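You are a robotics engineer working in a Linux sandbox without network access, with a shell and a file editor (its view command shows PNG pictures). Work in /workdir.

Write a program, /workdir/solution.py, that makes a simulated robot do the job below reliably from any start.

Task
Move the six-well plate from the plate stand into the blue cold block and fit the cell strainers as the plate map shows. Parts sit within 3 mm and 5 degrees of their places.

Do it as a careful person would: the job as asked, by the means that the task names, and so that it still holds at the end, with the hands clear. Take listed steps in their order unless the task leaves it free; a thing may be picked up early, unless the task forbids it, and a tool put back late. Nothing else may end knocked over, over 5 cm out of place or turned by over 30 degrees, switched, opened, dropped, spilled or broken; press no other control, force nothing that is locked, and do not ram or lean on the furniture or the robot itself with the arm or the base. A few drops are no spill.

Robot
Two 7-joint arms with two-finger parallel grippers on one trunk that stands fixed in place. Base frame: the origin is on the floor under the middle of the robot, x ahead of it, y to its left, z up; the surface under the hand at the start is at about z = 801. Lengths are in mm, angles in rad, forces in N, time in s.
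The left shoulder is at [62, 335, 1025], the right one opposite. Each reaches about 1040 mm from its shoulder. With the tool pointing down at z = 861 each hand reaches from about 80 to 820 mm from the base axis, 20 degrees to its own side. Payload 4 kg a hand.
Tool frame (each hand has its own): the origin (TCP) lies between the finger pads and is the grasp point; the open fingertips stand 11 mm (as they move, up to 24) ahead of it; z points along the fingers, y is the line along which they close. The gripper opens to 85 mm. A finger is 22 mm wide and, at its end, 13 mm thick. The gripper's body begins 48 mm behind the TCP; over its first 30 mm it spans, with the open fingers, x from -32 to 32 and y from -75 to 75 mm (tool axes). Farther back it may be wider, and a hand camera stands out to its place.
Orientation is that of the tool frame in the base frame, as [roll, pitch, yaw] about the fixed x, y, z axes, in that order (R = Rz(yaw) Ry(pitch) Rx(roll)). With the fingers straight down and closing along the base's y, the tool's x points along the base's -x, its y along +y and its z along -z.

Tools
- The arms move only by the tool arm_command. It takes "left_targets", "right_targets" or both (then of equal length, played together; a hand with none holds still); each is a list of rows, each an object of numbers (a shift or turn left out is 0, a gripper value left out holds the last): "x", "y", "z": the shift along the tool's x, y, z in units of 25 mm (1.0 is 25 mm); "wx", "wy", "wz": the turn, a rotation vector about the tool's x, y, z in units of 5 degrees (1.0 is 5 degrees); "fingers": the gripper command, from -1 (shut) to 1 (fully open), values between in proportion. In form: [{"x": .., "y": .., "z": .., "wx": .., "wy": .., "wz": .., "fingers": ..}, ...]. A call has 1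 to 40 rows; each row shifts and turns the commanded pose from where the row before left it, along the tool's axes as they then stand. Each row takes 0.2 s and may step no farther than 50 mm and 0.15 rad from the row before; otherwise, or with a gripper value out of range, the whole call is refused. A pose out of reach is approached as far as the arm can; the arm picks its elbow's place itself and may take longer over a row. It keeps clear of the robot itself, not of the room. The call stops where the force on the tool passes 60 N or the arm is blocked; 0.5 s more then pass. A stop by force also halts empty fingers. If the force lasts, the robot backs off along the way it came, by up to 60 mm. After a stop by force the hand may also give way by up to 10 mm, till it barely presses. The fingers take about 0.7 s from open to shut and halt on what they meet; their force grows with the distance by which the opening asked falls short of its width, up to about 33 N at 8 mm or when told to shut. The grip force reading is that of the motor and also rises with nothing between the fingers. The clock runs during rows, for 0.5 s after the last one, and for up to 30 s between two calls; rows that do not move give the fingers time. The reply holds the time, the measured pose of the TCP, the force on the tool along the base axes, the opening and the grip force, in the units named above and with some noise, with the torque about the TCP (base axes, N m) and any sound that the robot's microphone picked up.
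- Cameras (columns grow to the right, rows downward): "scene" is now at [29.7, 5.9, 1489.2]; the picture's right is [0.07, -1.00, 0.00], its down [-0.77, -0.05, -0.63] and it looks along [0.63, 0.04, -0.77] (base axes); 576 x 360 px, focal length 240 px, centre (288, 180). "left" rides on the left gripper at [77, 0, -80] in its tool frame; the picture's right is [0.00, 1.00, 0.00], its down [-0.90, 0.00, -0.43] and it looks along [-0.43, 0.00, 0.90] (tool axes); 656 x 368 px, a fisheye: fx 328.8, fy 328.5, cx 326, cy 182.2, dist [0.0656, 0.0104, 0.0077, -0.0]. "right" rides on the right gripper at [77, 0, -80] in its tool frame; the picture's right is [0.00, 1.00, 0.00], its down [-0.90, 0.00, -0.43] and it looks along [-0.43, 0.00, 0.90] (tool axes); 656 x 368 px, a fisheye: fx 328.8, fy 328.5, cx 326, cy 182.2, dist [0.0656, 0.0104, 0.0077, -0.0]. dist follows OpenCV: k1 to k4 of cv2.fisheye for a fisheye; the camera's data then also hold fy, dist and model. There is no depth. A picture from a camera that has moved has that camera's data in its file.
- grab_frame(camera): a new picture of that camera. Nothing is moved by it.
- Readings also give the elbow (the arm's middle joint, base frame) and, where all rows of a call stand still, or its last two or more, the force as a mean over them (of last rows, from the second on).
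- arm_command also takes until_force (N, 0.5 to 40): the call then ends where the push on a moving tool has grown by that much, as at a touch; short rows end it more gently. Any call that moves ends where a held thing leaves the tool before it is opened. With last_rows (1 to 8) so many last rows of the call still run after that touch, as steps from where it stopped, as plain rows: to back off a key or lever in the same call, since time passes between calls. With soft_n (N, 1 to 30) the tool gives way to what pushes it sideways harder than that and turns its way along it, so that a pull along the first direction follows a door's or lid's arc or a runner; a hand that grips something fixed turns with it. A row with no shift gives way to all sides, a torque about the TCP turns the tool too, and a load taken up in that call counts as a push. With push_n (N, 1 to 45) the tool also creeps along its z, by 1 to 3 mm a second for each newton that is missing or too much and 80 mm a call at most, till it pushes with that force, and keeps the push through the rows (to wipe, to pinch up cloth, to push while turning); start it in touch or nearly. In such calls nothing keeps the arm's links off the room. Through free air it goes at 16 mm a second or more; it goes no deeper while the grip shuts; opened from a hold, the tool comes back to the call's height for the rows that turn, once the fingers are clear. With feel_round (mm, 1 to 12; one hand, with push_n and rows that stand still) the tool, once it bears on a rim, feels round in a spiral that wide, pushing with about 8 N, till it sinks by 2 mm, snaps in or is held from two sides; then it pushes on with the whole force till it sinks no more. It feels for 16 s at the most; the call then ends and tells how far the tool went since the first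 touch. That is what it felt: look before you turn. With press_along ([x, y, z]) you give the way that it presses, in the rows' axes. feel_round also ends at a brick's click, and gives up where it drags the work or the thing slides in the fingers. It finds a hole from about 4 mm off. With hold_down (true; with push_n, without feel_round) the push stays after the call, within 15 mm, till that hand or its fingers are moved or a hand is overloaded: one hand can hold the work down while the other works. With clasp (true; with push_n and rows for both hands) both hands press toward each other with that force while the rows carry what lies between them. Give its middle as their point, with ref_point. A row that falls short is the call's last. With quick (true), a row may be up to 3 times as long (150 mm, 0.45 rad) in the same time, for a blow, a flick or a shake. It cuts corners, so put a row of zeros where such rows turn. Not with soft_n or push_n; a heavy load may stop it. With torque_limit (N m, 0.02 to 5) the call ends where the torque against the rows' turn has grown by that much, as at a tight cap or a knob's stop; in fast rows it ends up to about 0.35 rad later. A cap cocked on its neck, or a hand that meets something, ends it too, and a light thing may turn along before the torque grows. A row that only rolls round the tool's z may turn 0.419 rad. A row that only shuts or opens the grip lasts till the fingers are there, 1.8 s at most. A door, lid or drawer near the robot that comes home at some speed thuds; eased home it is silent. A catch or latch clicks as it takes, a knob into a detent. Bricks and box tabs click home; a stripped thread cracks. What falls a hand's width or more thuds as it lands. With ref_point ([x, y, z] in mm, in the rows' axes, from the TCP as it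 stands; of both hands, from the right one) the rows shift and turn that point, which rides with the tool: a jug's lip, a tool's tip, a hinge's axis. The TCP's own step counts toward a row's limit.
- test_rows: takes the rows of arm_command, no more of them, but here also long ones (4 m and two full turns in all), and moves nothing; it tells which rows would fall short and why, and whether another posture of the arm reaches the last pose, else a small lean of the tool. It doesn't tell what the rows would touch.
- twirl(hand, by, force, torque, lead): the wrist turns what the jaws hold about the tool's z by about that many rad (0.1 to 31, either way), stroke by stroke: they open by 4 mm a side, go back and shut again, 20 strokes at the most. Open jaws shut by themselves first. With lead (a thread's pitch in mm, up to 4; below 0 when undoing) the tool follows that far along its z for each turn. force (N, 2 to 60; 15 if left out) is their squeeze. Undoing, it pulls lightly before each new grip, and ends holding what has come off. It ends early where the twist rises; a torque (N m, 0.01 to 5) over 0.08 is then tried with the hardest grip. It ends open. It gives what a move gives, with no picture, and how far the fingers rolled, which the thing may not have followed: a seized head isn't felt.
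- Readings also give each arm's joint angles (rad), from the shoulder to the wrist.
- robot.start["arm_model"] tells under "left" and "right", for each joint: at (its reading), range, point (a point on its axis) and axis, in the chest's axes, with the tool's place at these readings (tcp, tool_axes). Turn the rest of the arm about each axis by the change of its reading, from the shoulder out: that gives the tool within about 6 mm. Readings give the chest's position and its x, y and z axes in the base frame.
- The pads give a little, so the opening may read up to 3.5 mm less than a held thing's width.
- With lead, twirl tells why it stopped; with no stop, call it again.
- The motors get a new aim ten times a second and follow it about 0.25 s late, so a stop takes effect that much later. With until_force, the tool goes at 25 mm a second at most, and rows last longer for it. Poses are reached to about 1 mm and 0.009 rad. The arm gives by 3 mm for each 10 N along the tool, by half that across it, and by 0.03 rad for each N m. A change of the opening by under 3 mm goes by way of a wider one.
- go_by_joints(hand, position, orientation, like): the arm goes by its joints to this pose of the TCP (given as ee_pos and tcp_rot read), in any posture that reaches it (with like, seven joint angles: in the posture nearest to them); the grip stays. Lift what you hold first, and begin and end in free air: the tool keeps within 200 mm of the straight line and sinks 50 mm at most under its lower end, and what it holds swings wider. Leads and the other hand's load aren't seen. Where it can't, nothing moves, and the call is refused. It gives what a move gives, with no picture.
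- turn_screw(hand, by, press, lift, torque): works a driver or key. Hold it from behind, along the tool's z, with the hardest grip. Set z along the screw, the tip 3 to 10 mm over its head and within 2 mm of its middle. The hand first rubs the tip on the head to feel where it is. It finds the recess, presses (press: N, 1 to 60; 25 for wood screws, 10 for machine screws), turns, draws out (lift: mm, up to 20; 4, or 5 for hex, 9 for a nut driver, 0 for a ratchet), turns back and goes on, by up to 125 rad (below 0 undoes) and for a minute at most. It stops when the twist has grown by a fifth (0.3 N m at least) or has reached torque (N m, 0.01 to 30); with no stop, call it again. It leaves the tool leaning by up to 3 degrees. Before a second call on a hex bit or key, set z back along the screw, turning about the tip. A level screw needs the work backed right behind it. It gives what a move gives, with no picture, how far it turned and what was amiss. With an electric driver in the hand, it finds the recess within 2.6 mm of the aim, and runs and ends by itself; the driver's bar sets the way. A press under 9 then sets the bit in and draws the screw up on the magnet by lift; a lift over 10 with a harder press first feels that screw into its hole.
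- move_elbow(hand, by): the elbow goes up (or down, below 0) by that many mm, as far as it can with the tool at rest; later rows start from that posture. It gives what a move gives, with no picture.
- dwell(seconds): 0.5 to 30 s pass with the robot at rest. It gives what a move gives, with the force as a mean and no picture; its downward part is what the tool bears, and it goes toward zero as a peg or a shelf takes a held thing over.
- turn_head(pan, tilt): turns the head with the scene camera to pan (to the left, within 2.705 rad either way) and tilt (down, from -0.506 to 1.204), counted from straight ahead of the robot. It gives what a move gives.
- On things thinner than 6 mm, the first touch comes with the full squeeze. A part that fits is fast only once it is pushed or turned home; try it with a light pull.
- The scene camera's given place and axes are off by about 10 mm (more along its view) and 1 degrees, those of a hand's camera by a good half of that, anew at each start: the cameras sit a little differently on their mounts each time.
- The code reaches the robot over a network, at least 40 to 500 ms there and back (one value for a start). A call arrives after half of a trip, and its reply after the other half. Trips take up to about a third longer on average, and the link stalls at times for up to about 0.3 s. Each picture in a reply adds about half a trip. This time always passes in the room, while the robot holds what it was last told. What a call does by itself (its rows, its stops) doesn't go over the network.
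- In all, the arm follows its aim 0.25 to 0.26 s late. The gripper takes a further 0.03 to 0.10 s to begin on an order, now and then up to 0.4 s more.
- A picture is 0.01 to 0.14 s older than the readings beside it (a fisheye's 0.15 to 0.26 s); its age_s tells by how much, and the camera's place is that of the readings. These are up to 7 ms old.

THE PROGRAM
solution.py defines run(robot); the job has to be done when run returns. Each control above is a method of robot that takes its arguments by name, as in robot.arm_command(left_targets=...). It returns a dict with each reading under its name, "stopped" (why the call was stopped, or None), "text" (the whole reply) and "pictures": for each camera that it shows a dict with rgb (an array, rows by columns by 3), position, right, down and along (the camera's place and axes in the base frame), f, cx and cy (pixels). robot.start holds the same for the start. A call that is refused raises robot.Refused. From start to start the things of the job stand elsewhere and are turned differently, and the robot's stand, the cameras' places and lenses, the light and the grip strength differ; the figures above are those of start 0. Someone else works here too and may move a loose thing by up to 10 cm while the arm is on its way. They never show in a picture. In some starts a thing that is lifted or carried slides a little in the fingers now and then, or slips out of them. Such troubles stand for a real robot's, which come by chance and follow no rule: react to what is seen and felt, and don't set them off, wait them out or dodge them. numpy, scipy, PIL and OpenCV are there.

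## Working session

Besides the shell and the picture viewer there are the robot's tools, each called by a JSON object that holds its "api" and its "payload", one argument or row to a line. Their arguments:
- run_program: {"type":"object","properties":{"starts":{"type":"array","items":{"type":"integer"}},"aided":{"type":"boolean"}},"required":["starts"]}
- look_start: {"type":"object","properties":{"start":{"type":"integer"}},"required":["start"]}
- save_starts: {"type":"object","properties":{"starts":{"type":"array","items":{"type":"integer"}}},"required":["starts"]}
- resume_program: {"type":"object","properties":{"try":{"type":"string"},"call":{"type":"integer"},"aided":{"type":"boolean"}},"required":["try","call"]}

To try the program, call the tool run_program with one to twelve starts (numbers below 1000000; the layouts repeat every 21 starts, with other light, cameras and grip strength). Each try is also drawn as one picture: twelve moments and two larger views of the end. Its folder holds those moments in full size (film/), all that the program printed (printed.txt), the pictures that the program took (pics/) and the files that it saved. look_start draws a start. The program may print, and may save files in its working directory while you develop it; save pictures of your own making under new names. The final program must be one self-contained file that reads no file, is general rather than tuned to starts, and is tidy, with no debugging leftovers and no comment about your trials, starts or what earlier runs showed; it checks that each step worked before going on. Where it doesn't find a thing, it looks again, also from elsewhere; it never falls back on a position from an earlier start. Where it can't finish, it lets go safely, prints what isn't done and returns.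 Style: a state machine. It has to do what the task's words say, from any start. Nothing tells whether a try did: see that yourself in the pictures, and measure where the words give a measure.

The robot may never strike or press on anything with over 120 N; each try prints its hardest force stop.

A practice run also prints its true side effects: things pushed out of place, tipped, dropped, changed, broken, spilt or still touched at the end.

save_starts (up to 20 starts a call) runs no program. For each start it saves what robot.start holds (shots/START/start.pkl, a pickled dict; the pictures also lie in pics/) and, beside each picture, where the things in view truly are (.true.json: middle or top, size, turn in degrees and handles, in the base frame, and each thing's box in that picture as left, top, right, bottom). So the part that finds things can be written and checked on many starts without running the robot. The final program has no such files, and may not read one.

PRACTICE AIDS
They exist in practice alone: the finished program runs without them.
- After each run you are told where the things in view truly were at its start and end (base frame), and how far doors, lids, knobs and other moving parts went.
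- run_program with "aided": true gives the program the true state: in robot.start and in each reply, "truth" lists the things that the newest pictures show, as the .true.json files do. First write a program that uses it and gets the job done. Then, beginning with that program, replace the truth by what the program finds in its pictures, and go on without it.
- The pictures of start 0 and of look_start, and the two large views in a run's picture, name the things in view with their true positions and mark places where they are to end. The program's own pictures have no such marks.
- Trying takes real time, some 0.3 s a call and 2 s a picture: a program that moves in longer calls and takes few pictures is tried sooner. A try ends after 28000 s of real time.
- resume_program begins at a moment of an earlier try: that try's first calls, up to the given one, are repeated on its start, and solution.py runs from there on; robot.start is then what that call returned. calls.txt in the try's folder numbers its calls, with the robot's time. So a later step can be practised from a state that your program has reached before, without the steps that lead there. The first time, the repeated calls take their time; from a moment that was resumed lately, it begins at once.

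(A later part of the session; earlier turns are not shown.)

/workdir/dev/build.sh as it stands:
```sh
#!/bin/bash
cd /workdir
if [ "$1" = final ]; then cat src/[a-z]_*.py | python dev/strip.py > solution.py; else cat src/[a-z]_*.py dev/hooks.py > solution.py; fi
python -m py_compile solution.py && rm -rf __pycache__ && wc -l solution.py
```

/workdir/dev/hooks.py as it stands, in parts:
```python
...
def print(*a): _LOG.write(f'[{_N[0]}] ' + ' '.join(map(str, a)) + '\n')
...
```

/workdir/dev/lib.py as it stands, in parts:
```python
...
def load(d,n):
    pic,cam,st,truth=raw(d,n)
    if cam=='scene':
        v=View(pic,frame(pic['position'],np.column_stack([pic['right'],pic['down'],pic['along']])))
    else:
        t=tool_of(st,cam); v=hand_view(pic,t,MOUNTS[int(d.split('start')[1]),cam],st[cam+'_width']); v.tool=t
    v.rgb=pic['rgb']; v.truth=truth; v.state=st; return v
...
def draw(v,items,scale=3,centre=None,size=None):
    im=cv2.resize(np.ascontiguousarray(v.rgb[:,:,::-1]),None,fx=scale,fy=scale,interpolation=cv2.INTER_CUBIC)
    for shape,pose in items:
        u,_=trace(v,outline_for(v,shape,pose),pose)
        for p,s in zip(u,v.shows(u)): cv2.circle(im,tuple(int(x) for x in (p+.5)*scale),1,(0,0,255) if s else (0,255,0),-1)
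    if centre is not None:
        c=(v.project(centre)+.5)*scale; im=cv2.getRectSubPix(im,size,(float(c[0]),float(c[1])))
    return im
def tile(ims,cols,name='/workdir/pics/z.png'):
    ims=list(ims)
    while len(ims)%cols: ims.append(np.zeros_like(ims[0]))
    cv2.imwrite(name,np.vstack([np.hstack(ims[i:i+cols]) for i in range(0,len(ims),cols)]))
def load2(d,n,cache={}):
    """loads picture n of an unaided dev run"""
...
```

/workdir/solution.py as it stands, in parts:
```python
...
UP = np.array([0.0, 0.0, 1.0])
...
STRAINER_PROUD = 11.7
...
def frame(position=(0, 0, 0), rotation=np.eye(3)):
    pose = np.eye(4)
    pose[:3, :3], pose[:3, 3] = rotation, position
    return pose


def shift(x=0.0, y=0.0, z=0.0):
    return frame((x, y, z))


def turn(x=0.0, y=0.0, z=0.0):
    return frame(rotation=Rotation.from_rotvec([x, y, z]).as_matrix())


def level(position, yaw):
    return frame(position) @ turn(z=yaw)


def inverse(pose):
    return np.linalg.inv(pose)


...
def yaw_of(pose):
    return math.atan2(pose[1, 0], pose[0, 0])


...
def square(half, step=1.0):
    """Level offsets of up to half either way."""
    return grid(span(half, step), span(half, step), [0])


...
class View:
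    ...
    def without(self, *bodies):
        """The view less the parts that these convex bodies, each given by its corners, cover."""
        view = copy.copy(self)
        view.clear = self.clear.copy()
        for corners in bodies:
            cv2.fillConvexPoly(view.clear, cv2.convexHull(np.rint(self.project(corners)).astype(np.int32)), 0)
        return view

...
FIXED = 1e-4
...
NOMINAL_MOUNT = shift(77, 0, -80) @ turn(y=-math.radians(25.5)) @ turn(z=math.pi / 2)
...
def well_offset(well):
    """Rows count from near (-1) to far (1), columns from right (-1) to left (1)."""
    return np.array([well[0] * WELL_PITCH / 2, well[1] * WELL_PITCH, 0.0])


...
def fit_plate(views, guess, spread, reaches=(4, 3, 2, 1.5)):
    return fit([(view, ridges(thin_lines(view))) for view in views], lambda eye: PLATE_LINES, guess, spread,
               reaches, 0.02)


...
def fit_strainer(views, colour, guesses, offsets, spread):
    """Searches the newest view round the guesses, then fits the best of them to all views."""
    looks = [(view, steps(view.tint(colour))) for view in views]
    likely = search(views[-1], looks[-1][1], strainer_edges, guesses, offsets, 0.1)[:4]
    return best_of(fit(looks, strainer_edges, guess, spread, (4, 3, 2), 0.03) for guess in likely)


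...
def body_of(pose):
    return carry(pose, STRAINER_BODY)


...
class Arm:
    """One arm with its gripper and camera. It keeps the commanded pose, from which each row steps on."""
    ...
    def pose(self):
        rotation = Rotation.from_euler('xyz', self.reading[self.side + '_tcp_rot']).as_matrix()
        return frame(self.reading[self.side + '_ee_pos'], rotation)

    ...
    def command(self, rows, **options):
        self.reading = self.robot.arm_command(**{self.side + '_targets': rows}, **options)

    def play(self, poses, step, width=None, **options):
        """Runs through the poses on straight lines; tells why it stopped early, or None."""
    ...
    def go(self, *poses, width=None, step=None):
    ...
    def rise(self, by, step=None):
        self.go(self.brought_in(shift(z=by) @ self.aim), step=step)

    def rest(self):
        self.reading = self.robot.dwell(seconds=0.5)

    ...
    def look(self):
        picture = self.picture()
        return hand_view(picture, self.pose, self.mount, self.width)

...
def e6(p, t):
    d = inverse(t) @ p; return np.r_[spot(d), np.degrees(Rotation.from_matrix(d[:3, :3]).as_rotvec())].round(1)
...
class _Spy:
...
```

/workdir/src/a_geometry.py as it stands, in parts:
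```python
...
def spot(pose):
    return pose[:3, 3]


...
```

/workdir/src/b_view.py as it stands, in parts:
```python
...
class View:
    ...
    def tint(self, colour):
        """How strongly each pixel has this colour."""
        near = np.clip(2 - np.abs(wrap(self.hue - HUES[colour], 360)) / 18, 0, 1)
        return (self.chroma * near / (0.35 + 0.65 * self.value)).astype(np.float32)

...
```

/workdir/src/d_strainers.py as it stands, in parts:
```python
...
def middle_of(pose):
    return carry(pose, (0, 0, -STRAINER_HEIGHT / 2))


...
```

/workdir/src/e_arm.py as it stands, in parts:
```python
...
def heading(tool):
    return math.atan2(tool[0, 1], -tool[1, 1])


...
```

```bash
cd /workdir && python dev/dig.py '015_*' | cut -c1-600; grep -h 'untwist' runs/015_*/log.txt | cut -c1-200 | head -20; grep -h 'grip \[' runs/015_*/log.txt | tr -d '\n' | tr -s ' '; grep cpu runs/015_*/log.txt
```

```text
015_start32  P I F T S * * * <150:the strainer did not go into its well> <150:recover> S * * I . | mount=0.98 pinhand=0.74 seatedp=0.75 s=0.77 sinhand=0.72 p=0.75 well=0.69 rim=0.44 | wells 6 1.1 1.1
      100 strainer in hand 0.72 [ 0.8 -0. 4. -0.2 0.5 0. ] 29.90
      147 lower right [ 1.88 0.17 -16.24] [ 0.22 0.23 13.44]
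      147 lower right [ -0.22 -0.23 -13.44] [ 0.62 -0.17 13.74]
      192 lower right [ -2.1 0.21 -24.19] [-2.8 1.59 -0.51]
015_start33  P I F T S <82:the strainer did not go into its well> <82:recover> S * * * <159:the strainer did not go into its well> <159:recover> S <170:the strainer did not go into its well> <170:recover> S <182:the strainer did not go into its well> <182:recover> S * * I . | mount=0.9 pinhand=0.77 seatedp=0.8 s=0.89 sinhand=0.6 p=0.81 well=0.71 rim=0.42 | wells 6 1.2 1.1
      48 lower left [ -0.14 1.36 -11.47] [ 0.44 -0.56 4.97]
      78 lower right [ 0.95 0.51 -17.5 ] [ 0.45 -0.11 13.3 ]
      78 lower right [ -0.45 0.11 -13.3 ] [-0.05 0.09 11.4 ]
      78 lower right [ 0.05 -0.09 -11.4 ] [-0.05 0.19 11.4 ]
      90 lower right [ -0.77 -0.27 -17.46] [-0.23 -0.53 11.86]
      153 strainer in hand 0.75 [-0.1 0.1 3.6 -0. 2. 0. ] 30.40
      156 lower right [ -0.18 -1.16 -16.24] [ 0.08 -0.44 13.04]
      156 lower right [ -0.08 0.44 -13.04] [-0.42 -0.74 12.74]
      167 lower right [ 0.54 0.23 -16.13] [ 0.06 0.17 13.33]
      167 lower right [ -0.06 -0.17 -13.33] [ 0.16 0.27 13.23]
      178 lower right [ 0.83 -0.37 -16.09] [ 0.97 0.07 13.69]
      178 lower right [ -0.97 -0.07 -13.69] [-0.13 0.27 12.39]
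015_start34  P I F T S * * * * * <180:the strainer did not go into its well> <180:recover> S <191:the strainer did not go into its well> <191:recover> S <202:the strainer did not go into its well> <202:recover> S I . | mount=0.95 pinhand=0.77 seatedp=0.81 s=0.85 sinhand=0.79 p=0.79 well=0.66 rim=0.44 | wells 6 1.3 0.8
      177 lower right [ 0.35 -0.32 -17. ] [-0.45 -0.88 12. ]
      177 lower right [ 0.45 0.88 -12. ] [ 0.85 0.62 12. ]
      188 lower right [ 2.32 -0.01 -18.74] [ 0.48 -0.49 11.64]
      188 lower right [ -0.48 0.49 -11.64] [ 0.48 -0.19 11.54]
      199 lower right [ 0.38 0.45 -18.47] [ 0.42 -0.65 12.07]
      199 lower right [ -0.42 0.65 -12.07] [ 0.92 0.55 11.97]
015_start49  P I F T S * * * * * I . | mount=0.95 pinhand=0.77 seatedp=0.73 s=0.76 sinhand=0.71 p=0.76 well=0.66 rim=0.44 | wells 6 1.4 0.9
 grip [13. 0.61 0. 48. ] grip [13. 0.79 0. 48. ] grip [13. 0.89 0. 48. ] grip [13. 0.7 0. 48. ] grip [13. 0.83 0. 48. ] grip [13. 0.27 0. 48. ] grip [13. 0.64 0. 48. ] grip [13. 0.82 0. 48. ] grip [13. 0.68 0. 48. ] grip [12.64 0.75 -0.06 48. ] grip [12.28 0.39 -0.12 48. ] grip [13. 0.28 0. 48. ] grip [13. 0.84 0. 48. ] grip [13. 0.88 0. 48. ] grip [13. 0.37 0. 48. ] grip [12.46 0.6 -0.09 48. ] grip [13. 0.67 0. 48. ] grip [13. 0.48 0. 48. ] grip [13. 0.71 0. 48. ] grip [13. 0.91 0. 48. ] grip [13. 0.56 0. 48. ] grip [13. 0.41 0. 48. ] grip [13. 0.55 0. 48. ] grip [13. 0.16 0. 48. ]runs/015_start32/log.txt:    cpu 38.06
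runs/015_start33/log.txt:    cpu 73.60
runs/015_start34/log.txt:    cpu 27.05
runs/015_start49/log.txt:    cpu 25.46
```

```bash
cd /workdir && sed -n '/^\[17[0-9]\] seat/,/^\[21[0-9]\]/p' runs/015_start34/log.txt | cut -c1-150 | head -50;  sed -n '/^\[14[0-9]\] seat/,/^\[19[0-9]\] insp/p' runs/015_start33/log.txt | cut -c1-150 | head -50; sed -n '170,200p' runs/015_start34/calls.txt | cut -c1-220
```

```text
[171] seat strainer
    pic 174 right t 250.30
    strainer in hand 0.95 [-0.6  0.1 -0.5 -0.1  0.3  0. ] 30.70
    plate 0.91 [ 0.1  0.3  0.1 -0.   0.   0.1]
    pic 177 right t 252.90
    strainer in hand 0.96 [-0.1 -0.  -0.1  0.1  0.   0. ] 30.70
    plate 0.88 [-0.1 -0.   0.   0.   0.1 -0. ]
    lower right [  0.35  -0.32 -17.  ] [-0.45 -0.88 12.  ]
    lower right [  0.45   0.88 -12.  ] [ 0.85  0.62 12.  ]
[180] the strainer did not go into its well
[180] recover
[182] seat strainer
    pic 185 right t 261.60
    strainer in hand 0.94 [ 0.2 -0.   0.3 -0.  -0.2 -0. ] 30.70
    plate 0.89 [ 0.  -0.3  0.1 -0.   0.1 -0. ]
    pic 188 right t 264.20
    strainer in hand 0.96 [-0.2  0.  -0.4 -0.2 -0.  -0. ] 30.70
    plate 0.91 [ 0.4  0.2 -0.   0.   0.   0.1]
    lower right [  2.32  -0.01 -18.74] [ 0.48 -0.49 11.64]
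    lower right [ -0.48   0.49 -11.64] [ 0.48 -0.19 11.54]
[191] the strainer did not go into its well
[191] recover
[193] seat strainer
    pic 196 right t 273.00
    strainer in hand 0.91 [ 0.1 -0.   0.4 -0.1 -0.8 -0. ] 30.70
    plate 0.89 [ 0.3 -0.4 -0.2  0.1  0.  -0.2]
    pic 199 right t 275.50
    strainer in hand 0.93 [-0.1  0.  -0.2  0.1 -0.1 -0. ] 30.70
    plate 0.80 [-0.3 -0.1  0.2  0.1  0.  -0. ]
    lower right [  0.38   0.45 -18.47] [ 0.42 -0.65 12.07]
    lower right [ -0.42   0.65 -12.07] [ 0.92  0.55 11.97]
[202] the strainer did not go into its well
[202] recover
[204] seat strainer
    pic 207 right t 284.00
    strainer in hand 0.93 [ 0.2 -0.   0.5 -0.3 -1.2  0. ] 30.70
    plate 0.85 [ 0.1 -0.  -0.1  0.   0.   0. ]
    pic 210 right t 286.60
    strainer in hand 0.96 [-0.3  0.1 -0.5  0.   0.1  0. ] 30.70
    plate 0.86 [ 0.2  0.   0.  -0.   0.   0.1]
    lower right [  0.2    0.09 -18.28] [ 0.6   0.21 -0.12]
[214] inspect wells
170 244.3 s arm_command
171 245.6 s arm_command
172 249.2 s arm_command
173 250.3 s dwell
174 250.5 s grab_frame
175 251.7 s arm_command
176 252.9 s dwell
177 253.1 s grab_frame
178 254.3 s arm_command
179 255.9 s arm_command
180 257.2 s arm_command
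181 258.3 s dwell
182 259.4 s arm_command
183 260.5 s arm_command
184 261.6 s dwell
185 261.8 s grab_frame
186 263.1 s arm_command
187 264.2 s dwell
188 264.4 s grab_frame
189 265.8 s arm_command
190 267.4 s arm_command
191 268.7 s arm_command
192 269.8 s dwell
193 270.9 s arm_command
194 271.8 s arm_command
195 273.0 s dwell
196 273.1 s grab_frame
197 274.3 s arm_command
198 275.5 s dwell
199 275.6 s grab_frame
200 276.8 s arm_command
```

```bash
cd /workdir && python - <<'E'
exec(open('dev/lib.py').read())
def dbg(*a):pass
ims=[]
for d,ns in (('015_start34',(177,188,199,210)),('015_start33',(156,167,178,189))):
  for n in ns:
    try: v=load2(d,n)
    except Exception as e: print(d,n,e); continue
    r=pickle.load(open(f'/workdir/runs/{d}/p{n:03d}.pkl','rb'))
    T=r['truth']; T=T['things'] if isinstance(T,dict) else T
    s=[t for t in T if t['name']=='cell strainer' and t['centre'][2]>840]
    p=[t for t in T if 'therm' in t['name']]
    print(d,n,spot(v.tool).round(1),'heading %.2f'%heading(v.tool),'lean %.2f'%math.asin(np.hypot(*v.tool[:2,2])),[(t['centre'],t['tilt']) for t in s],[(t['centre'],t['yaw']) for t in p])
    ims.append(draw(v,[],2,spot(v.tool)-(0,0,30),(480,400)))
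tile(ims,4)
E
```

```text
015_start34 177 [331.6  19.2 886.7] heading -0.78 lean 0.00 [([330.0, 21.0, 857.0], 0)] [([310.0, 60.0, 825.0], -90.0)]
015_start34 188 [330.3  18.5 888.2] heading -0.78 lean 0.01 [([328.0, 20.0, 858.0], 1)] [([311.0, 60.0, 825.0], -90.0)]
015_start34 199 [333.1  17.  886.8] heading -0.79 lean 0.02 [([331.0, 19.0, 857.0], 0)] [([311.0, 59.0, 825.0], -90.0)]
015_start34 210 [333.1  17.3 886.8] heading -0.78 lean 0.04 [([331.0, 20.0, 857.0], 0)] [([311.0, 59.0, 825.0], -90.0)]
015_start33 156 [285.4  10.6 881.3] heading 0.01 lean 0.03 [([281.0, 11.0, 856.0], 1)] [([261.0, 10.0, 825.0], -90.0)]
015_start33 167 [285.7   9.2 882.1] heading 0.00 lean 0.02 [([281.0, 9.0, 857.0], 2)] [([261.0, 9.0, 825.0], -90.0)]
015_start33 178 [284.7   9.7 880.9] heading 0.01 lean 0.03 [([280.0, 10.0, 856.0], 1)] [([261.0, 10.0, 825.0], -90.0)]
015_start33 189 [Errno 2] No such file or directory: '/workdir/runs/015_start33/p189.pkl'
```

View /workdir/pics/z.png

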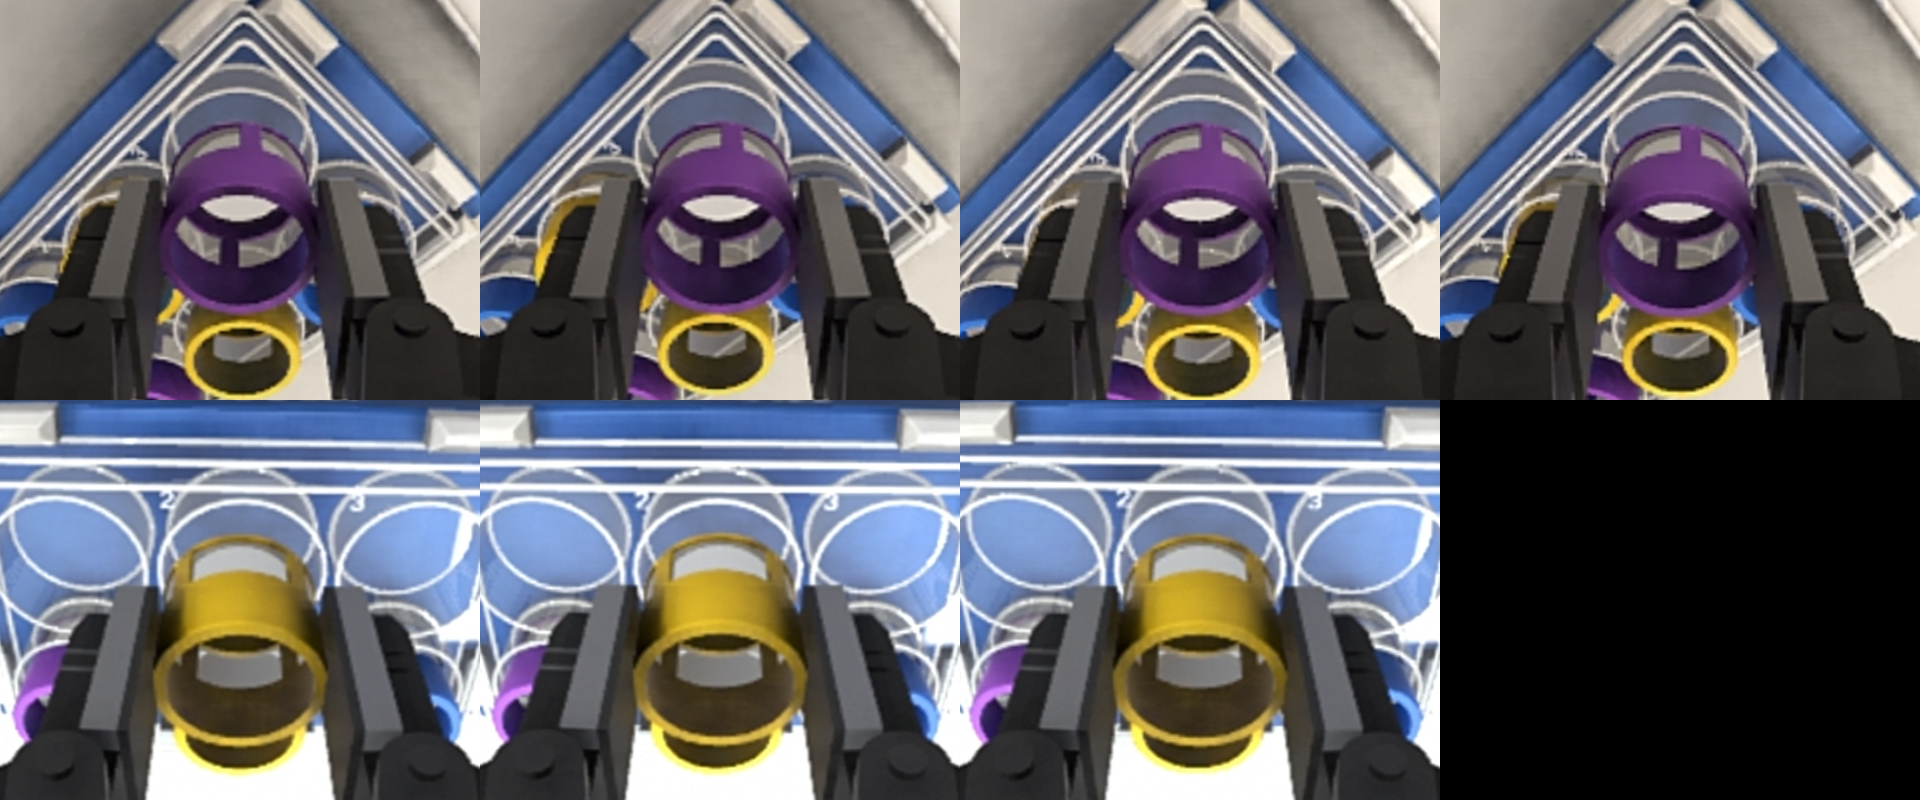

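```bash
cd /workdir && sed -n '/^\[14[0-9]\] take/,/^\[15[0-9]\] the/p' runs/015_start33/log.txt | cut -c1-150; grep -m2 mount runs/015_start33/log.txt; grep -c . runs/015_start33/calls.txt; python - <<'E'
import re,glob,numpy as np
def vec(s): return np.array([float(x) for x in re.findall(r'-?\d+\.?\d*',s)])
for d in sorted(glob.glob('/workdir/runs/0[01]*/log.txt')):
    L=open(d).read().split('\n'); st=None; out=[]; first=False
    for l in L:
        m=re.match(r'\[(\d+)\] (.*)',l)
        if m: st=m[2]; first=True
        m=re.match(r'\s*lower right \[(.*?)\] \[(.*?)\]',l)
        if m and st in('seat strainer','fit strainer'):
            z=vec(m[2])[2]
            out.append(('|' if first else '')+('%.0f'%z if z>3 else '.')); first=False
    if out: print(d.split('/')[-2],' '.join(out))
E
```

```text
[142] take strainer
    pic 145 right t 238.50
    near blue Fit([ 247.3 -259.   829.4] yaw 0.0 tilt 0.0 s=0.91)
    near yellow Fit([ 222.1 -185.2  832.6] yaw 0.0 tilt 0.0 s=0.96)
    near purple Fit([ 321.8 -259.6  829.6] yaw -0.0 tilt 0.0 s=0.94)
    grip [12.64  0.75 -0.06 48.  ]
    pic 148 right t 241.70
    strainer Fit([ 222.  -185.   832.8] yaw -0.0 tilt 0.0 s=0.95) [-0.   0.3  0.2  0.   0.  -0. ]
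    lower right [  0.11  -0.13 -22.46] [ 0.89 -1.07 -1.14]
    width 30.40
[150] seat strainer
    pic 153 right t 249.50
    strainer in hand 0.75 [-0.1  0.1  3.6 -0.   2.   0. ] 30.40
    plate 0.82 [ 0.2 -0.3  0.4  0.   0.1  0. ]
    pic 156 right t 252.20
    strainer in hand 0.60 [-0.9  0.2 -1.5 -0.4  0.1  0. ] 30.40
    plate 0.84 [-0.   0.1 -0.1 -0.1  0.1  0. ]
    lower right [ -0.18  -1.16 -16.24] [ 0.08 -0.44 13.04]
    lower right [ -0.08   0.44 -13.04] [-0.42 -0.74 12.74]
[159] the strainer did not go into its well
    mount 0.96 [-0.9 -1.1  6.2  0.5  0.4 -0.4]
    mount 0.90 [-2.3 -1.9 -4.1  0.1  0.4 -0.4]
240
011_start31 |. |. |. |. |. |.
011_start35 |. |. |. |. |. |.
011_start36 |. |. |. |. |. |.
011_start37 |. |. |. |. |. |11 .
011_start38 |. |. |. |14 13 |. |. |.
011_start40 |. |. |. |. |. |.
011_start41 |. |. |12 . |12 . |. |.
011_start49 |. |. |. |.
014_start28 |. |. |. |. |. |.
014_start32 |13 . |. |12 . |. |.
014_start49 |. |. |. |. |. |.
015_start32 |. |. |. |13 14 |. |. |.
015_start33 |13 11 11 |12 . |. |. |13 13 |13 13 |14 12 12 |. |. |.
015_start34 |. |. |. |. |. |12 12 |12 12 |12 12 |.
015_start49 |. |. |. |. |. |.
```

```bash
cd /workdir && cat > dev/exp_probe.py <<'E'

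def run(robot):
    robot=_Spy(robot)
    arm=Arm(robot,'right'); e=np.array([-0.9,-1.1,6.2,0.5,0.4,-0.4]); arm.mount=NOMINAL_MOUNT@frame(e[:3])@turn(*np.radians(e[3:]))
    arm.rest()
    plate=level((261,10,835.3),0); well=(1,0)
    hold=inverse(arm.pose)@level((281,11,870.5),0)
    def measure():
        nonlocal plate,hold
        view=arm.look()
        f=fit_strainer([view],'yellow',[arm.pose@hold],square(2)@arm.pose[:3,[0,2,1]].T,(3,1,3,.02,.1,FIXED)); hold=inverse(arm.pose)@f.pose
        p=fit_plate([view.without(body_of(f.pose))],plate,(2,2,.7,.003,.003,.015),(6,3,2,1.5)); plate=level(spot(p.pose),yaw_of(p.pose))
        dbg('meas',f,p,e6(arm.pose@hold,plate@frame(well_offset(well)+STRAINER_PROUD*UP)))
    measure(); measure()
    H=hold
    for dx,dy in [(0,0),(-1,0),(1,0),(0,1),(0,-1),(-2,0),(2,0),(0,2),(0,-2),(-1,1),(1,1),(-1,-1),(1,-1),(0,0)]:
        seat=level(spot(plate@frame(well_offset(well)+STRAINER_PROUD*UP)),0)
        tgt=shift(dx,dy,0)@seat@inverse(H)
        arm.go(shift(z=18)@tgt); arm.rest(); f0=np.array(arm.reading['right_wrist_force']); t0=np.array(arm.reading['right_torque'])
        err=spot(tgt)-spot(arm.pose); over=shift(*err[:2])@arm.aim
        arm.play([over,shift(z=err[2]+7)@over],5,until_force=3)
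        r=arm.reading; off=spot(arm.pose)-spot(seat@inverse(H))
        arm.rest()
        dbg('PROBE',dx,dy,'off',off,'stopped',r['stopped'],'F',np.array(r['right_wrist_force'])-f0,'rest F',np.array(arm.reading['right_wrist_force'])-f0,'T',np.array(arm.reading['right_torque'])-t0)
        measure()
        arm.rise(10)
E
dev/build.sh && cat dev/exp_probe.py >> solution.py
```

```text
1310 solution.py
```

{"api": "resume_program", "payload": {
  "try": "015_start33",
  "call": 155,
  "aided": true
}}

```text
start 33: the program ran to its end; ended at 361 s after 103 calls; force stops 0; side effects: strainer yellow is still touched; picture: runs/016_start33/film.png
truly, at the start (base frame, mm): six-well plate with thermometer strip middle [743.0, 210.0, 1059.0], turned -90.0 degrees; cell strainer middle [247.0, -259.0, 814.0], turned 34.0 degrees; cell strainer middle [369.0, -5.0, 814.0], turned -118.0 degrees; cell strainer middle [293.0, -147.0, 818.0], turned -27.0 degrees; cell strainer middle [222.0, -185.0, 818.0], turned -91.0 degrees; cell strainer middle [394.0, -85.0, 814.0], turned 89.0 degrees; cell strainer middle [322.0, -260.0, 814.0], turned 105.0 degrees; print head lever middle [650.0, -158.0, 994.0], turned to -0.0 degrees (shut 0.0, open 85.0); ribbon take-up knob middle [723.0, -188.0, 1053.0], turned to 0.0 degrees (shut 0.0, open 360.0); strainer tray middle [262.0, -148.0, 804.0], turned -90.0 degrees; printer cover middle [673.0, -337.0, 1012.0], turned to -0.0 degrees (shut 0.0, open 165.0); plate map middle [297.0, 188.0, 816.0], turned -116.0 degrees; cold block middle [260.0, 10.0, 811.0], turned -90.0 degrees; ribbon supply knob middle [725.0, -281.0, 1054.0], turned to 0.0 degrees (shut 0.0, open 360.0); plate stand nest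 middle [742.0, 210.0, 1018.0], slid to -0.0 (shut 0.0, open 25.0)
truly, at the end (base frame, mm): six-well plate with thermometer strip middle [261.0, 9.0, 825.0], turned -90.0 degrees; cell strainer middle [247.0, -259.0, 814.0], turned 34.0 degrees; cell strainer middle [242.0, -31.0, 833.0], turned -165.0 degrees; cell strainer middle [242.0, 8.0, 833.0], turned -152.0 degrees; cell strainer middle [282.0, 9.0, 854.0], turned -134.0 degrees; cell strainer middle [242.0, 48.0, 833.0], turned 54.0 degrees; cell strainer middle [322.0, -260.0, 814.0], turned 105.0 degrees; cold block middle [260.0, 10.0, 811.0], turned -90.0 degrees; strainer tray middle [262.0, -148.0, 804.0], turned -90.0 degrees; plate map middle [297.0, 188.0, 816.0], turned -116.0 degrees; emergency stop button middle [475.0, 431.0, 897.0], slid to 0.0 (shut 0.0, open 6.0); apply button middle [478.0, -389.0, 834.0], slid to -0.0 (shut 0.0, open 4.0)
truly, parts that move: print head lever turns from 0 (shut) to 85 (open) degrees: -0 at the start, -0 to -0 on the way, -0 at the end; ribbon take-up knob turns from 0 (shut) to 360 (open) degrees: 0 at the start, 0 to 0 on the way, 0 at the end; printer cover turns from 0 (shut) to 165 (open) degrees: -0 at the start, -0 to -0 on the way, -0 at the end; ribbon supply knob turns from 0 (shut) to 360 (open) degrees: 0 at the start, 0 to 0 on the way, 0 at the end; plate stand nest slides from 0 (shut) to 25 (open) mm: -0 at the start, -0 to -0 on the way, -0 at the end; labeller power switch turns from 0 (shut) to 60 (open) degrees: 60 at the start, 60 to 60 on the way, 60 at the end; reset button slides from 0 (shut) to 4 (open) mm: -0 at the start, -0 to -0 on the way, -0 at the end; feed button slides from 0 (shut) to 4 (open) mm: -0 at the start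, -0 to -0 on the way, -0 at the end
```

```bash
cd /workdir && grep -v 'pic ' runs/016_start33/log.txt | tr -s ' ' | sed 's/yaw [-0-9.]* //g' | cut -c1-230
```

```text
 meas Fit([279.6 9.9 869.2] tilt 0.3 s=0.63) Fit([260.5 9.3 835.5] tilt 0.2 s=0.82) [-0.5 0.6 22. -0.3 -0.1 -0.1]
 meas Fit([279.6 10. 869.3] tilt 0.5 s=0.61) Fit([260.5 9.3 835.5] tilt 0.2 s=0.82) [-0.5 0.6 22.1 -0.5 -0.1 -0.1]
 PROBE 0 0 off [ 0.3 -0.65 13.31] stopped stopped in row 4 (right hand): the force on the tool changed by as much as was asked; the commanded pose now lies on the row's line, as far along as the tool got F [ 0.5 0.1 -0.1] rest F [
 meas Fit([281. 8.7 861.4] tilt 0.3 s=0.64) Fit([260.5 9.1 835.3] tilt 0.1 s=0.79) [ 0.9 -0.5 14.4 0.2 -0.3 -0. ]
 PROBE -1 0 off [-1.18 0.35 7.89] stopped None F [-0.9 0.7 0.1] rest F [-1.7 0.5 0.1] T [0. 0.01 0.01]
 meas Fit([278.4 9.4 855.6] tilt 1.7 s=0.58) Fit([260.6 9.2 835.3] tilt 0.1 s=0.78) [-1.8 0.2 8.6 0.3 -1.7 -0. ]
 PROBE 1 0 off [-0.17 0.08 7.76] stopped None F [-1.7 -0.6 -1. ] rest F [-2.5 -1.3 -0.4] T [-0.02 0.15 0. ]
 meas Fit([280.7 9.2 855.7] tilt 0.4 s=0.37) Fit([260.8 9.3 835.8] tilt 0.4 s=0.78) [ 0.3 -0.1 8.1 -0. -0.4 0. ]
 PROBE 0 1 off [-0.7 0.61 6.73] stopped None F [-1.1 1. 0. ] rest F [-1.6 0.4 1.1] T [0.04 0.07 0.03]
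 meas Fit([280.7 9.6 855.6] tilt 0.6 s=0.38) Fit([260.5 9.7 835.5] tilt 0.2 s=0.82) [ 0.6 -0.2 8.3 -0.2 -0.6 0. ]
 PROBE 0 -1 off [ 0.62 -2.26 14.02] stopped stopped in row 4 (right hand): the force on the tool changed by as much as was asked; the commanded pose now lies on the row's line, as far along as the tool got F [0. 1.6 0.6] rest F [0
 meas Fit([281. 7.5 861.9] tilt 0.4 s=0.61) Fit([260.8 8.8 835.4] tilt 0.1 s=0.79) [ 0.7 -1.4 14.8 0. -0.4 0. ]
 PROBE -2 0 off [-1.36 0.14 6.2 ] stopped None F [-0.3 0.3 2.2] rest F [ 0.7 -0.6 1.9] T [-0.01 -0.01 0.01]
 meas Fit([277.7 8.9 853.3] tilt 1.6 s=0.44) Fit([260.8 9. 835.4] tilt 0.2 s=0.78) [-2.7 -0.2 6.2 0.5 -1.5 0. ]
 PROBE 2 0 off [ 2.25 0.15 15.57] stopped stopped in row 4 (right hand): the force on the tool changed by as much as was asked; the commanded pose now lies on the row's line, as far along as the tool got F [-0.8 -0.1 0.6] rest F [
 meas Fit([283. 9.2 863.4] tilt 0.5 s=0.63) Fit([260.8 8.9 835.5] tilt 0.1 s=0.78) [ 2.7 0.2 16.2 0.2 -0.5 0. ]
 PROBE 0 2 off [ 0.64 3.04 15.4 ] stopped stopped in row 4 (right hand): the force on the tool changed by as much as was asked; the commanded pose now lies on the row's line, as far along as the tool got F [-1.1 0.2 0.7] rest F [-
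 meas Fit([281.3 12. 863.1] tilt 0.1 s=0.62) Fit([260.7 9. 835.4] tilt 0.2 s=0.80) [ 1.1 3. 16. -0. -0.1 -0. ]
 PROBE 0 -2 off [-0.96 -1.66 12.59] stopped stopped in row 4 (right hand): the force on the tool changed by as much as was asked; the commanded pose now lies on the row's line, as far along as the tool got F [0.1 1.4 0.6] rest F [
 meas Fit([279.7 7.3 860.5] tilt 0.3 s=0.61) Fit([260.6 8.8 837.3] tilt 1.1 s=0.76) [-0.5 -1.6 11.4 0.2 0.3 -0.4]
 PROBE -1 1 off [-1.61 1.48 6.1 ] stopped None F [-0.4 0.3 -0.2] rest F [-0.2 1. 0.5] T [ 0. 0.01 -0.01]
 meas Fit([278.8 10.3 856.3] tilt 1.9 s=0.58) Fit([260.9 9.8 835.4] tilt 0.2 s=0.79) [-1.6 0.6 9.2 0.1 -1.9 0. ]
 PROBE 1 1 off [-0.31 0.11 6.48] stopped None F [-1.7 0.2 0.5] rest F [-0.8 0.4 -1.8] T [-0.01 -0.01 0. ]
 meas Fit([280.9 9.9 855. ] tilt 0.7 s=0.42) Fit([260.9 9.9 835.3] tilt 0.1 s=0.79) [ 0.5 -0. 8. -0.1 -0.7 0.1]
 PROBE -1 -1 off [-1.54 -1.31 6.71] stopped None F [ 0.2 0.2 -0.5] rest F [1.2 0.3 1. ] T [ 0.01 0.04 -0.02]
 meas Fit([279.4 8.8 859.2] tilt 1.0 s=0.68) Fit([260.7 9.3 835.3] tilt 0.1 s=0.79) [-0.9 -0.5 12.2 0.2 -0.9 0.1]
 PROBE 1 -1 off [ 0.11 -0.32 9.31] stopped stopped in row 4 (right hand): the force on the tool changed by as much as was asked; the commanded pose now lies on the row's line, as far along as the tool got F [ 0.8 -0.8 -0.6] rest F
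 meas Fit([281.5 8.3 862.2] tilt 0.9 s=0.66) Fit([260.8 9. 835.5] tilt 0.2 s=0.80) [ 1.1 -0.7 15.1 0.2 -0.9 0.1]
 PROBE 0 0 off [-0.34 0.13 5.69] stopped None F [-0.5 -0.4 0.4] rest F [-0.8 -0.5 0.3] T [ 0.01 -0.02 0.03]
 meas Fit([280.1 8.9 857.9] tilt 1.0 s=0.60) Fit([260.9 8.8 835.4] tilt 0.1 s=0.77) [-0.4 0.1 10.7 0.3 -1. 0.1]
```

```bash
cd /workdir && python - <<'E'
s=open('dev/exp_probe.py').read()
a=s.index('    H=hold')
s=s[:a]+'''    for dx,dy,push in [(1.5,0,4),(0,2.5,4),(0,-2.5,4),(-3.5,0,4),(1.5,-1.5,8),(1.5,1.5,8),(2,0,2),(0,-2,2)]:
        H=hold
        seat=level(spot(plate@frame(well_offset(well)+STRAINER_PROUD*UP)),0)
        tgt=shift(dx,dy,0)@seat@inverse(H)
        arm.go(shift(z=18)@tgt); arm.rest()
        err=spot(tgt)-spot(arm.pose); over=shift(*err[:2])@arm.aim
        arm.play([over,shift(z=err[2]-3)@over],5,until_force=3)
        r=arm.reading; off=spot(arm.pose)-spot(seat@inverse(H))
        dbg('PROBE',dx,dy,push,'off',off,'t',r['t'])
        if off[2]>3:
            arm.command([{}],push_n=push,feel_round=3,press_along=[0,0,1]); arm.aim=arm.pose; r=arm.reading
            dbg('   FELT off',spot(arm.pose)-spot(seat@inverse(H)),'t',r['t'],np.array(r['right_wrist_force']),r['stopped'],'|',[l for l in r['text'].split('\\n') if not l.startswith(('left_','right_','t:','chest','head'))])
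        arm.go(shift(z=24-(spot(arm.pose)-spot(seat@inverse(H)))[2])@arm.aim)
        measure()
'''
open('dev/exp_feel.py','w').write(s)
E
dev/build.sh && cat dev/exp_feel.py >> solution.py
```

```text
1310 solution.py
```

{"api": "resume_program", "payload": {
  "try": "015_start33",
  "call": 155,
  "aided": true
}}

```text
start 33: the program ran to its end; ended at 366 s after 61 calls; force stops 0; side effects: strainer yellow is still touched; picture: runs/017_start33/film.png
truly, at the start (base frame, mm): six-well plate with thermometer strip middle [743.0, 210.0, 1059.0], turned -90.0 degrees; cell strainer middle [247.0, -259.0, 814.0], turned 34.0 degrees; cell strainer middle [369.0, -5.0, 814.0], turned -118.0 degrees; cell strainer middle [293.0, -147.0, 818.0], turned -27.0 degrees; cell strainer middle [222.0, -185.0, 818.0], turned -91.0 degrees; cell strainer middle [394.0, -85.0, 814.0], turned 89.0 degrees; cell strainer middle [322.0, -260.0, 814.0], turned 105.0 degrees; print head lever middle [650.0, -158.0, 994.0], turned to -0.0 degrees (shut 0.0, open 85.0); ribbon take-up knob middle [723.0, -188.0, 1053.0], turned to 0.0 degrees (shut 0.0, open 360.0); strainer tray middle [262.0, -148.0, 804.0], turned -90.0 degrees; printer cover middle [673.0, -337.0, 1012.0], turned to -0.0 degrees (shut 0.0, open 165.0); plate map middle [297.0, 188.0, 816.0], turned -116.0 degrees; cold block middle [260.0, 10.0, 811.0], turned -90.0 degrees; ribbon supply knob middle [725.0, -281.0, 1054.0], turned to 0.0 degrees (shut 0.0, open 360.0); plate stand nest middle [742.0, 210.0, 1018.0], slid to -0.0 (shut 0.0, open 25.0)
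truly, at the end (base frame, mm): six-well plate with thermometer strip middle [258.0, 9.0, 825.0], turned -91.0 degrees; cell strainer middle [247.0, -259.0, 814.0], turned 34.0 degrees; cell strainer middle [238.0, -30.0, 833.0], turned -166.0 degrees; cell strainer middle [239.0, 9.0, 833.0], turned -154.0 degrees; cell strainer middle [278.0, 9.0, 856.0], turned -134.0 degrees; cell strainer middle [240.0, 48.0, 833.0], turned 50.0 degrees; cell strainer middle [322.0, -260.0, 814.0], turned 105.0 degrees; cold block middle [257.0, 10.0, 811.0], turned -91.0 degrees; strainer tray middle [262.0, -148.0, 804.0], turned -90.0 degrees; plate map middle [297.0, 188.0, 816.0], turned -116.0 degrees; emergency stop button middle [475.0, 431.0, 897.0], slid to 0.0 (shut 0.0, open 6.0); apply button middle [478.0, -389.0, 834.0], slid to -0.0 (shut 0.0, open 4.0); wing screw middle [717.0, -81.0, 840.0], turned to 0.0 degrees (shut 0.0, open 180.0)
truly, parts that move: print head lever turns from 0 (shut) to 85 (open) degrees: -0 at the start, -0 to -0 on the way, -0 at the end; ribbon take-up knob turns from 0 (shut) to 360 (open) degrees: 0 at the start, 0 to 0 on the way, 0 at the end; printer cover turns from 0 (shut) to 165 (open) degrees: -0 at the start, -0 to -0 on the way, -0 at the end; ribbon supply knob turns from 0 (shut) to 360 (open) degrees: 0 at the start, 0 to 0 on the way, 0 at the end; plate stand nest slides from 0 (shut) to 25 (open) mm: -0 at the start, -0 to -0 on the way, -0 at the end; emergency stop button slides from 0 (shut) to 6 (open) mm: 0 at the start, 0 to 0 on the way, 0 at the end; wing screw turns from 0 (shut) to 180 (open) degrees: 0 at the start, 0 to 0 on the way, 0 at the end; apply button slides from 0 (shut) to 4 (open) mm: -0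 at the start, -0 to -0 on the way, -0 at the end
```

```bash
cd /workdir && grep -v 'pic ' runs/017_start33/log.txt | tr -s ' ' | sed 's/yaw [-0-9.]* //g' | cut -c1-420
```

```text
 meas Fit([279.6 9.9 869.3] tilt 0.4 s=0.60) Fit([260.5 9.3 835.5] tilt 0.2 s=0.82) [-0.5 0.6 22.1 -0.4 -0. -0.1]
 meas Fit([279.6 9.9 869.3] tilt 0.3 s=0.63) Fit([260.5 9.3 835.5] tilt 0.1 s=0.82) [-0.5 0.5 22.1 -0.3 -0. -0.1]
 PROBE 1.50 0 4 off [ 1.53 -0.81 15.31] t 259.90
 !! 9 arm_command stopped in row 1 (right hand): it sank and bears again, or is held from two sides; the commanded pose is now the measured one ()
 FELT off [-1.07 -0.11 0.21] t 264.90 [-1.2 0.2 -0.9] stopped in row 1 (right hand): it sank and bears again, or is held from two sides; the commanded pose is now the measured one | (right joints allow a turn about the tool's z of: [2.793, -5.061], the right tool went since the first touch: [-2.6, 0.2, -15.1], stopped in row 1 (right hand): it sank and bears again, or is held from two sides; the commanded pose is now
 meas Fit([279.1 8.2 873.7] tilt 0.7 s=0.56) Fit([260.5 9.2 835.3] tilt 0.1 s=0.86) [-1. -1. 26.6 0.2 0.7 -0.1]
 PROBE 0 2.50 4 off [-0.06 2.3 4.09] t 272.30
 FELT off [-1.16 1.8 3.69] t 289.60 [0.6 0.5 4. ] None | (right joints allow a turn about the tool's z of: [2.793, -5.061], the right tool went since the first touch: [-0.7, -0.4, -0.1])
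 meas Fit([277.8 10.3 869. ] tilt 0.1 s=0.55) Fit([259.7 10.8 835.4] tilt 0.1 s=0.85) [-1.4 -0.4 21.9 -0.1 -0.1 0.5]
 PROBE 0 -2.50 4 off [ 0.4 -2.55 15.18] t 295.50
 !! 23 arm_command stopped in row 1 (right hand): it sank and bears again, or is held from two sides; the commanded pose is now the measured one ()
 FELT off [-0.6 -0.95 3.38] t 299.30 [-0.9 0.3 0.8] stopped in row 1 (right hand): it sank and bears again, or is held from two sides; the commanded pose is now the measured one | (right joints allow a turn about the tool's z of: [2.793, -5.061], the right tool went since the first touch: [-0.1, 0.3, -9.2], stopped in row 1 (right hand): it sank and bears again, or is held from two sides; the commanded pose is now th
 meas Fit([278.3 9.6 872. ] tilt 0.4 s=0.56) Fit([259.7 10.5 835.5] tilt 0.1 s=0.87) [-0.9 -0.8 24.8 0.3 0.3 -0.1]
 PROBE -3.50 0 4 off [-2.19 0.53 3.55] t 305.80
 FELT off [-5.29 -2.07 3.55] t 322.90 [ 1.2 -0.5 3.7] None | (right joints allow a turn about the tool's z of: [2.793, -5.236], the right tool went since the first touch: [-2.9, -2.6, 0.1])
 meas Fit([272.3 7.1 868.7] tilt 0.4 s=0.58) Fit([258.7 9.7 835.2] tilt 0.3 s=0.31) [-6. -2.9 21.7 0.4 -0.1 -1.2]
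 PROBE 1.50 -1.50 8 off [ 3.01 -1.48 15.65] t 329.10
 !! 37 arm_command stopped in row 1 (right hand): it sank and bears again, or is held from two sides; the commanded pose is now the measured one ()
 FELT off [-1.99 -2.08 3.15] t 335.00 [-1. -1.1 1.3] stopped in row 1 (right hand): it sank and bears again, or is held from two sides; the commanded pose is now the measured one | (right joints allow a turn about the tool's z of: [2.793, -5.061], the right tool went since the first touch: [-4.2, -0.6, -12.2], stopped in row 1 (right hand): it sank and bears again, or is held from two sides; the commanded pose is now
 meas Fit([276.5 7.9 870.8] tilt 0.7 s=0.58) Fit([257.4 9. 835.4] tilt 0.1 s=0.88) [-0.4 -0.7 23.7 0.7 0. 2.1]
 PROBE 1.50 1.50 8 off [ 0.57 0.92 13.43] t 341.20
 !! 44 arm_command stopped in row 1 (right hand): it sank and bears again, or is held from two sides; the commanded pose is now the measured one ()
 FELT off [-0.33 1.52 3.03] t 344.00 [-0.1 0.3 0.2] stopped in row 1 (right hand): it sank and bears again, or is held from two sides; the commanded pose is now the measured one | (right joints allow a turn about the tool's z of: [2.793, -5.061], the right tool went since the first touch: [-0.4, 0.2, -9.2], stopped in row 1 (right hand): it sank and bears again, or is held from two sides; the commanded pose is now th
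 meas Fit([276.5 9.6 870.8] tilt 0.7 s=0.57) Fit([257.3 10.6 835.3] tilt 0.1 s=0.87) [-0.4 -0.6 23.7 0.7 -0.1 1.6]
 PROBE 2 0 2 off [ 1.89 1.2 11.04] t 350.30
 !! 51 arm_command stopped in row 1 (right hand): it sank and bears again, or is held from two sides; the commanded pose is now the measured one ()
 FELT off [-0.41 0.6 3.24] t 354.70 [-0.6 -0.6 -0.2] stopped in row 1 (right hand): it sank and bears again, or is held from two sides; the commanded pose is now the measured one | (right joints allow a turn about the tool's z of: [2.793, -5.061], the right tool went since the first touch: [-2.3, -0.6, -7.7], stopped in row 1 (right hand): it sank and bears again, or is held from two sides; the commanded pose is now 
 meas Fit([276.7 10. 876.4] tilt 0.4 s=0.61) Fit([257.5 10.8 835.2] tilt 0.1 s=0.85) [-0.3 -0.3 29.5 -0.2 0.4 1.6]
 PROBE 0 -2 2 off [ 0.72 -1.5 14. ] t 361.00
 !! 58 arm_command stopped in row 1 (right hand): it sank and bears again, or is held from two sides; the commanded pose is now the measured one ()
 FELT off [ 0.02 -1.7 8.5 ] t 363.70 [-1.5 0.2 -0.5] stopped in row 1 (right hand): it sank and bears again, or is held from two sides; the commanded pose is now the measured one | (right joints allow a turn about the tool's z of: [2.793, -5.061], the right tool went since the first touch: [-0.3, -0.2, -5.1], stopped in row 1 (right hand): it sank and bears again, or is held from two sides; the commanded pose is now 
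 meas Fit([276.6 8.7 869.5] tilt 0.7 s=0.52) Fit([257.9 9. 835.4] tilt 0.1 s=0.88) [-0.8 0.2 22.5 -0.3 -0.6 1.6]
```

```bash
cd /workdir && python - <<'E'
exec(open('dev/lib.py').read())
def dbg(*a):pass
ims=[];ts=[]
for d,n,col,c in (('015_start33',153,'yellow',None),('015_start33',156,'yellow',None),('015_start33',167,'yellow',None),('015_start34',177,'purple',None)):
    v=load2(d,n)
    r=pickle.load(open(f'/workdir/runs/{d}/p{n:03d}.pkl','rb'))
    T=r['truth']; T=T['things'] if isinstance(T,dict) else T
    s=[t for t in T if t['name']=='cell strainer' and t['centre'][2]>840][0]
    g=level(np.array(s['centre'])+(0,0,14.5),heading(v.tool))
    f=fit_strainer([v],col,[g],square(2)@v.tool[:3,[0,2,1]].T,(3,1,3,.02,.1,FIXED))
    print(spot(g),spot(f.pose),f.support)
    ims.append(draw(v,[(strainer_edges,f.pose)],4,middle_of(g),(480,520)))
    t=np.clip(v.tint(col)*255,0,255).astype(np.uint8); v.rgb=np.dstack([t]*3)
    ts.append(draw(v,[],4,middle_of(g),(480,520)))
tile(ims+ts,4)
E
```

```text
[280.   12.  889.5] [280.06  11.51 889.27] 0.7536231884057971
[281.   11.  870.5] [279.27  10.74 868.72] 0.6056338028169014
[281.    9.  871.5] [279.68   9.3  869.44] 0.6231884057971014
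[330.   21.  871.5] [329.39  21.46 870.65] 0.963855421686747
```

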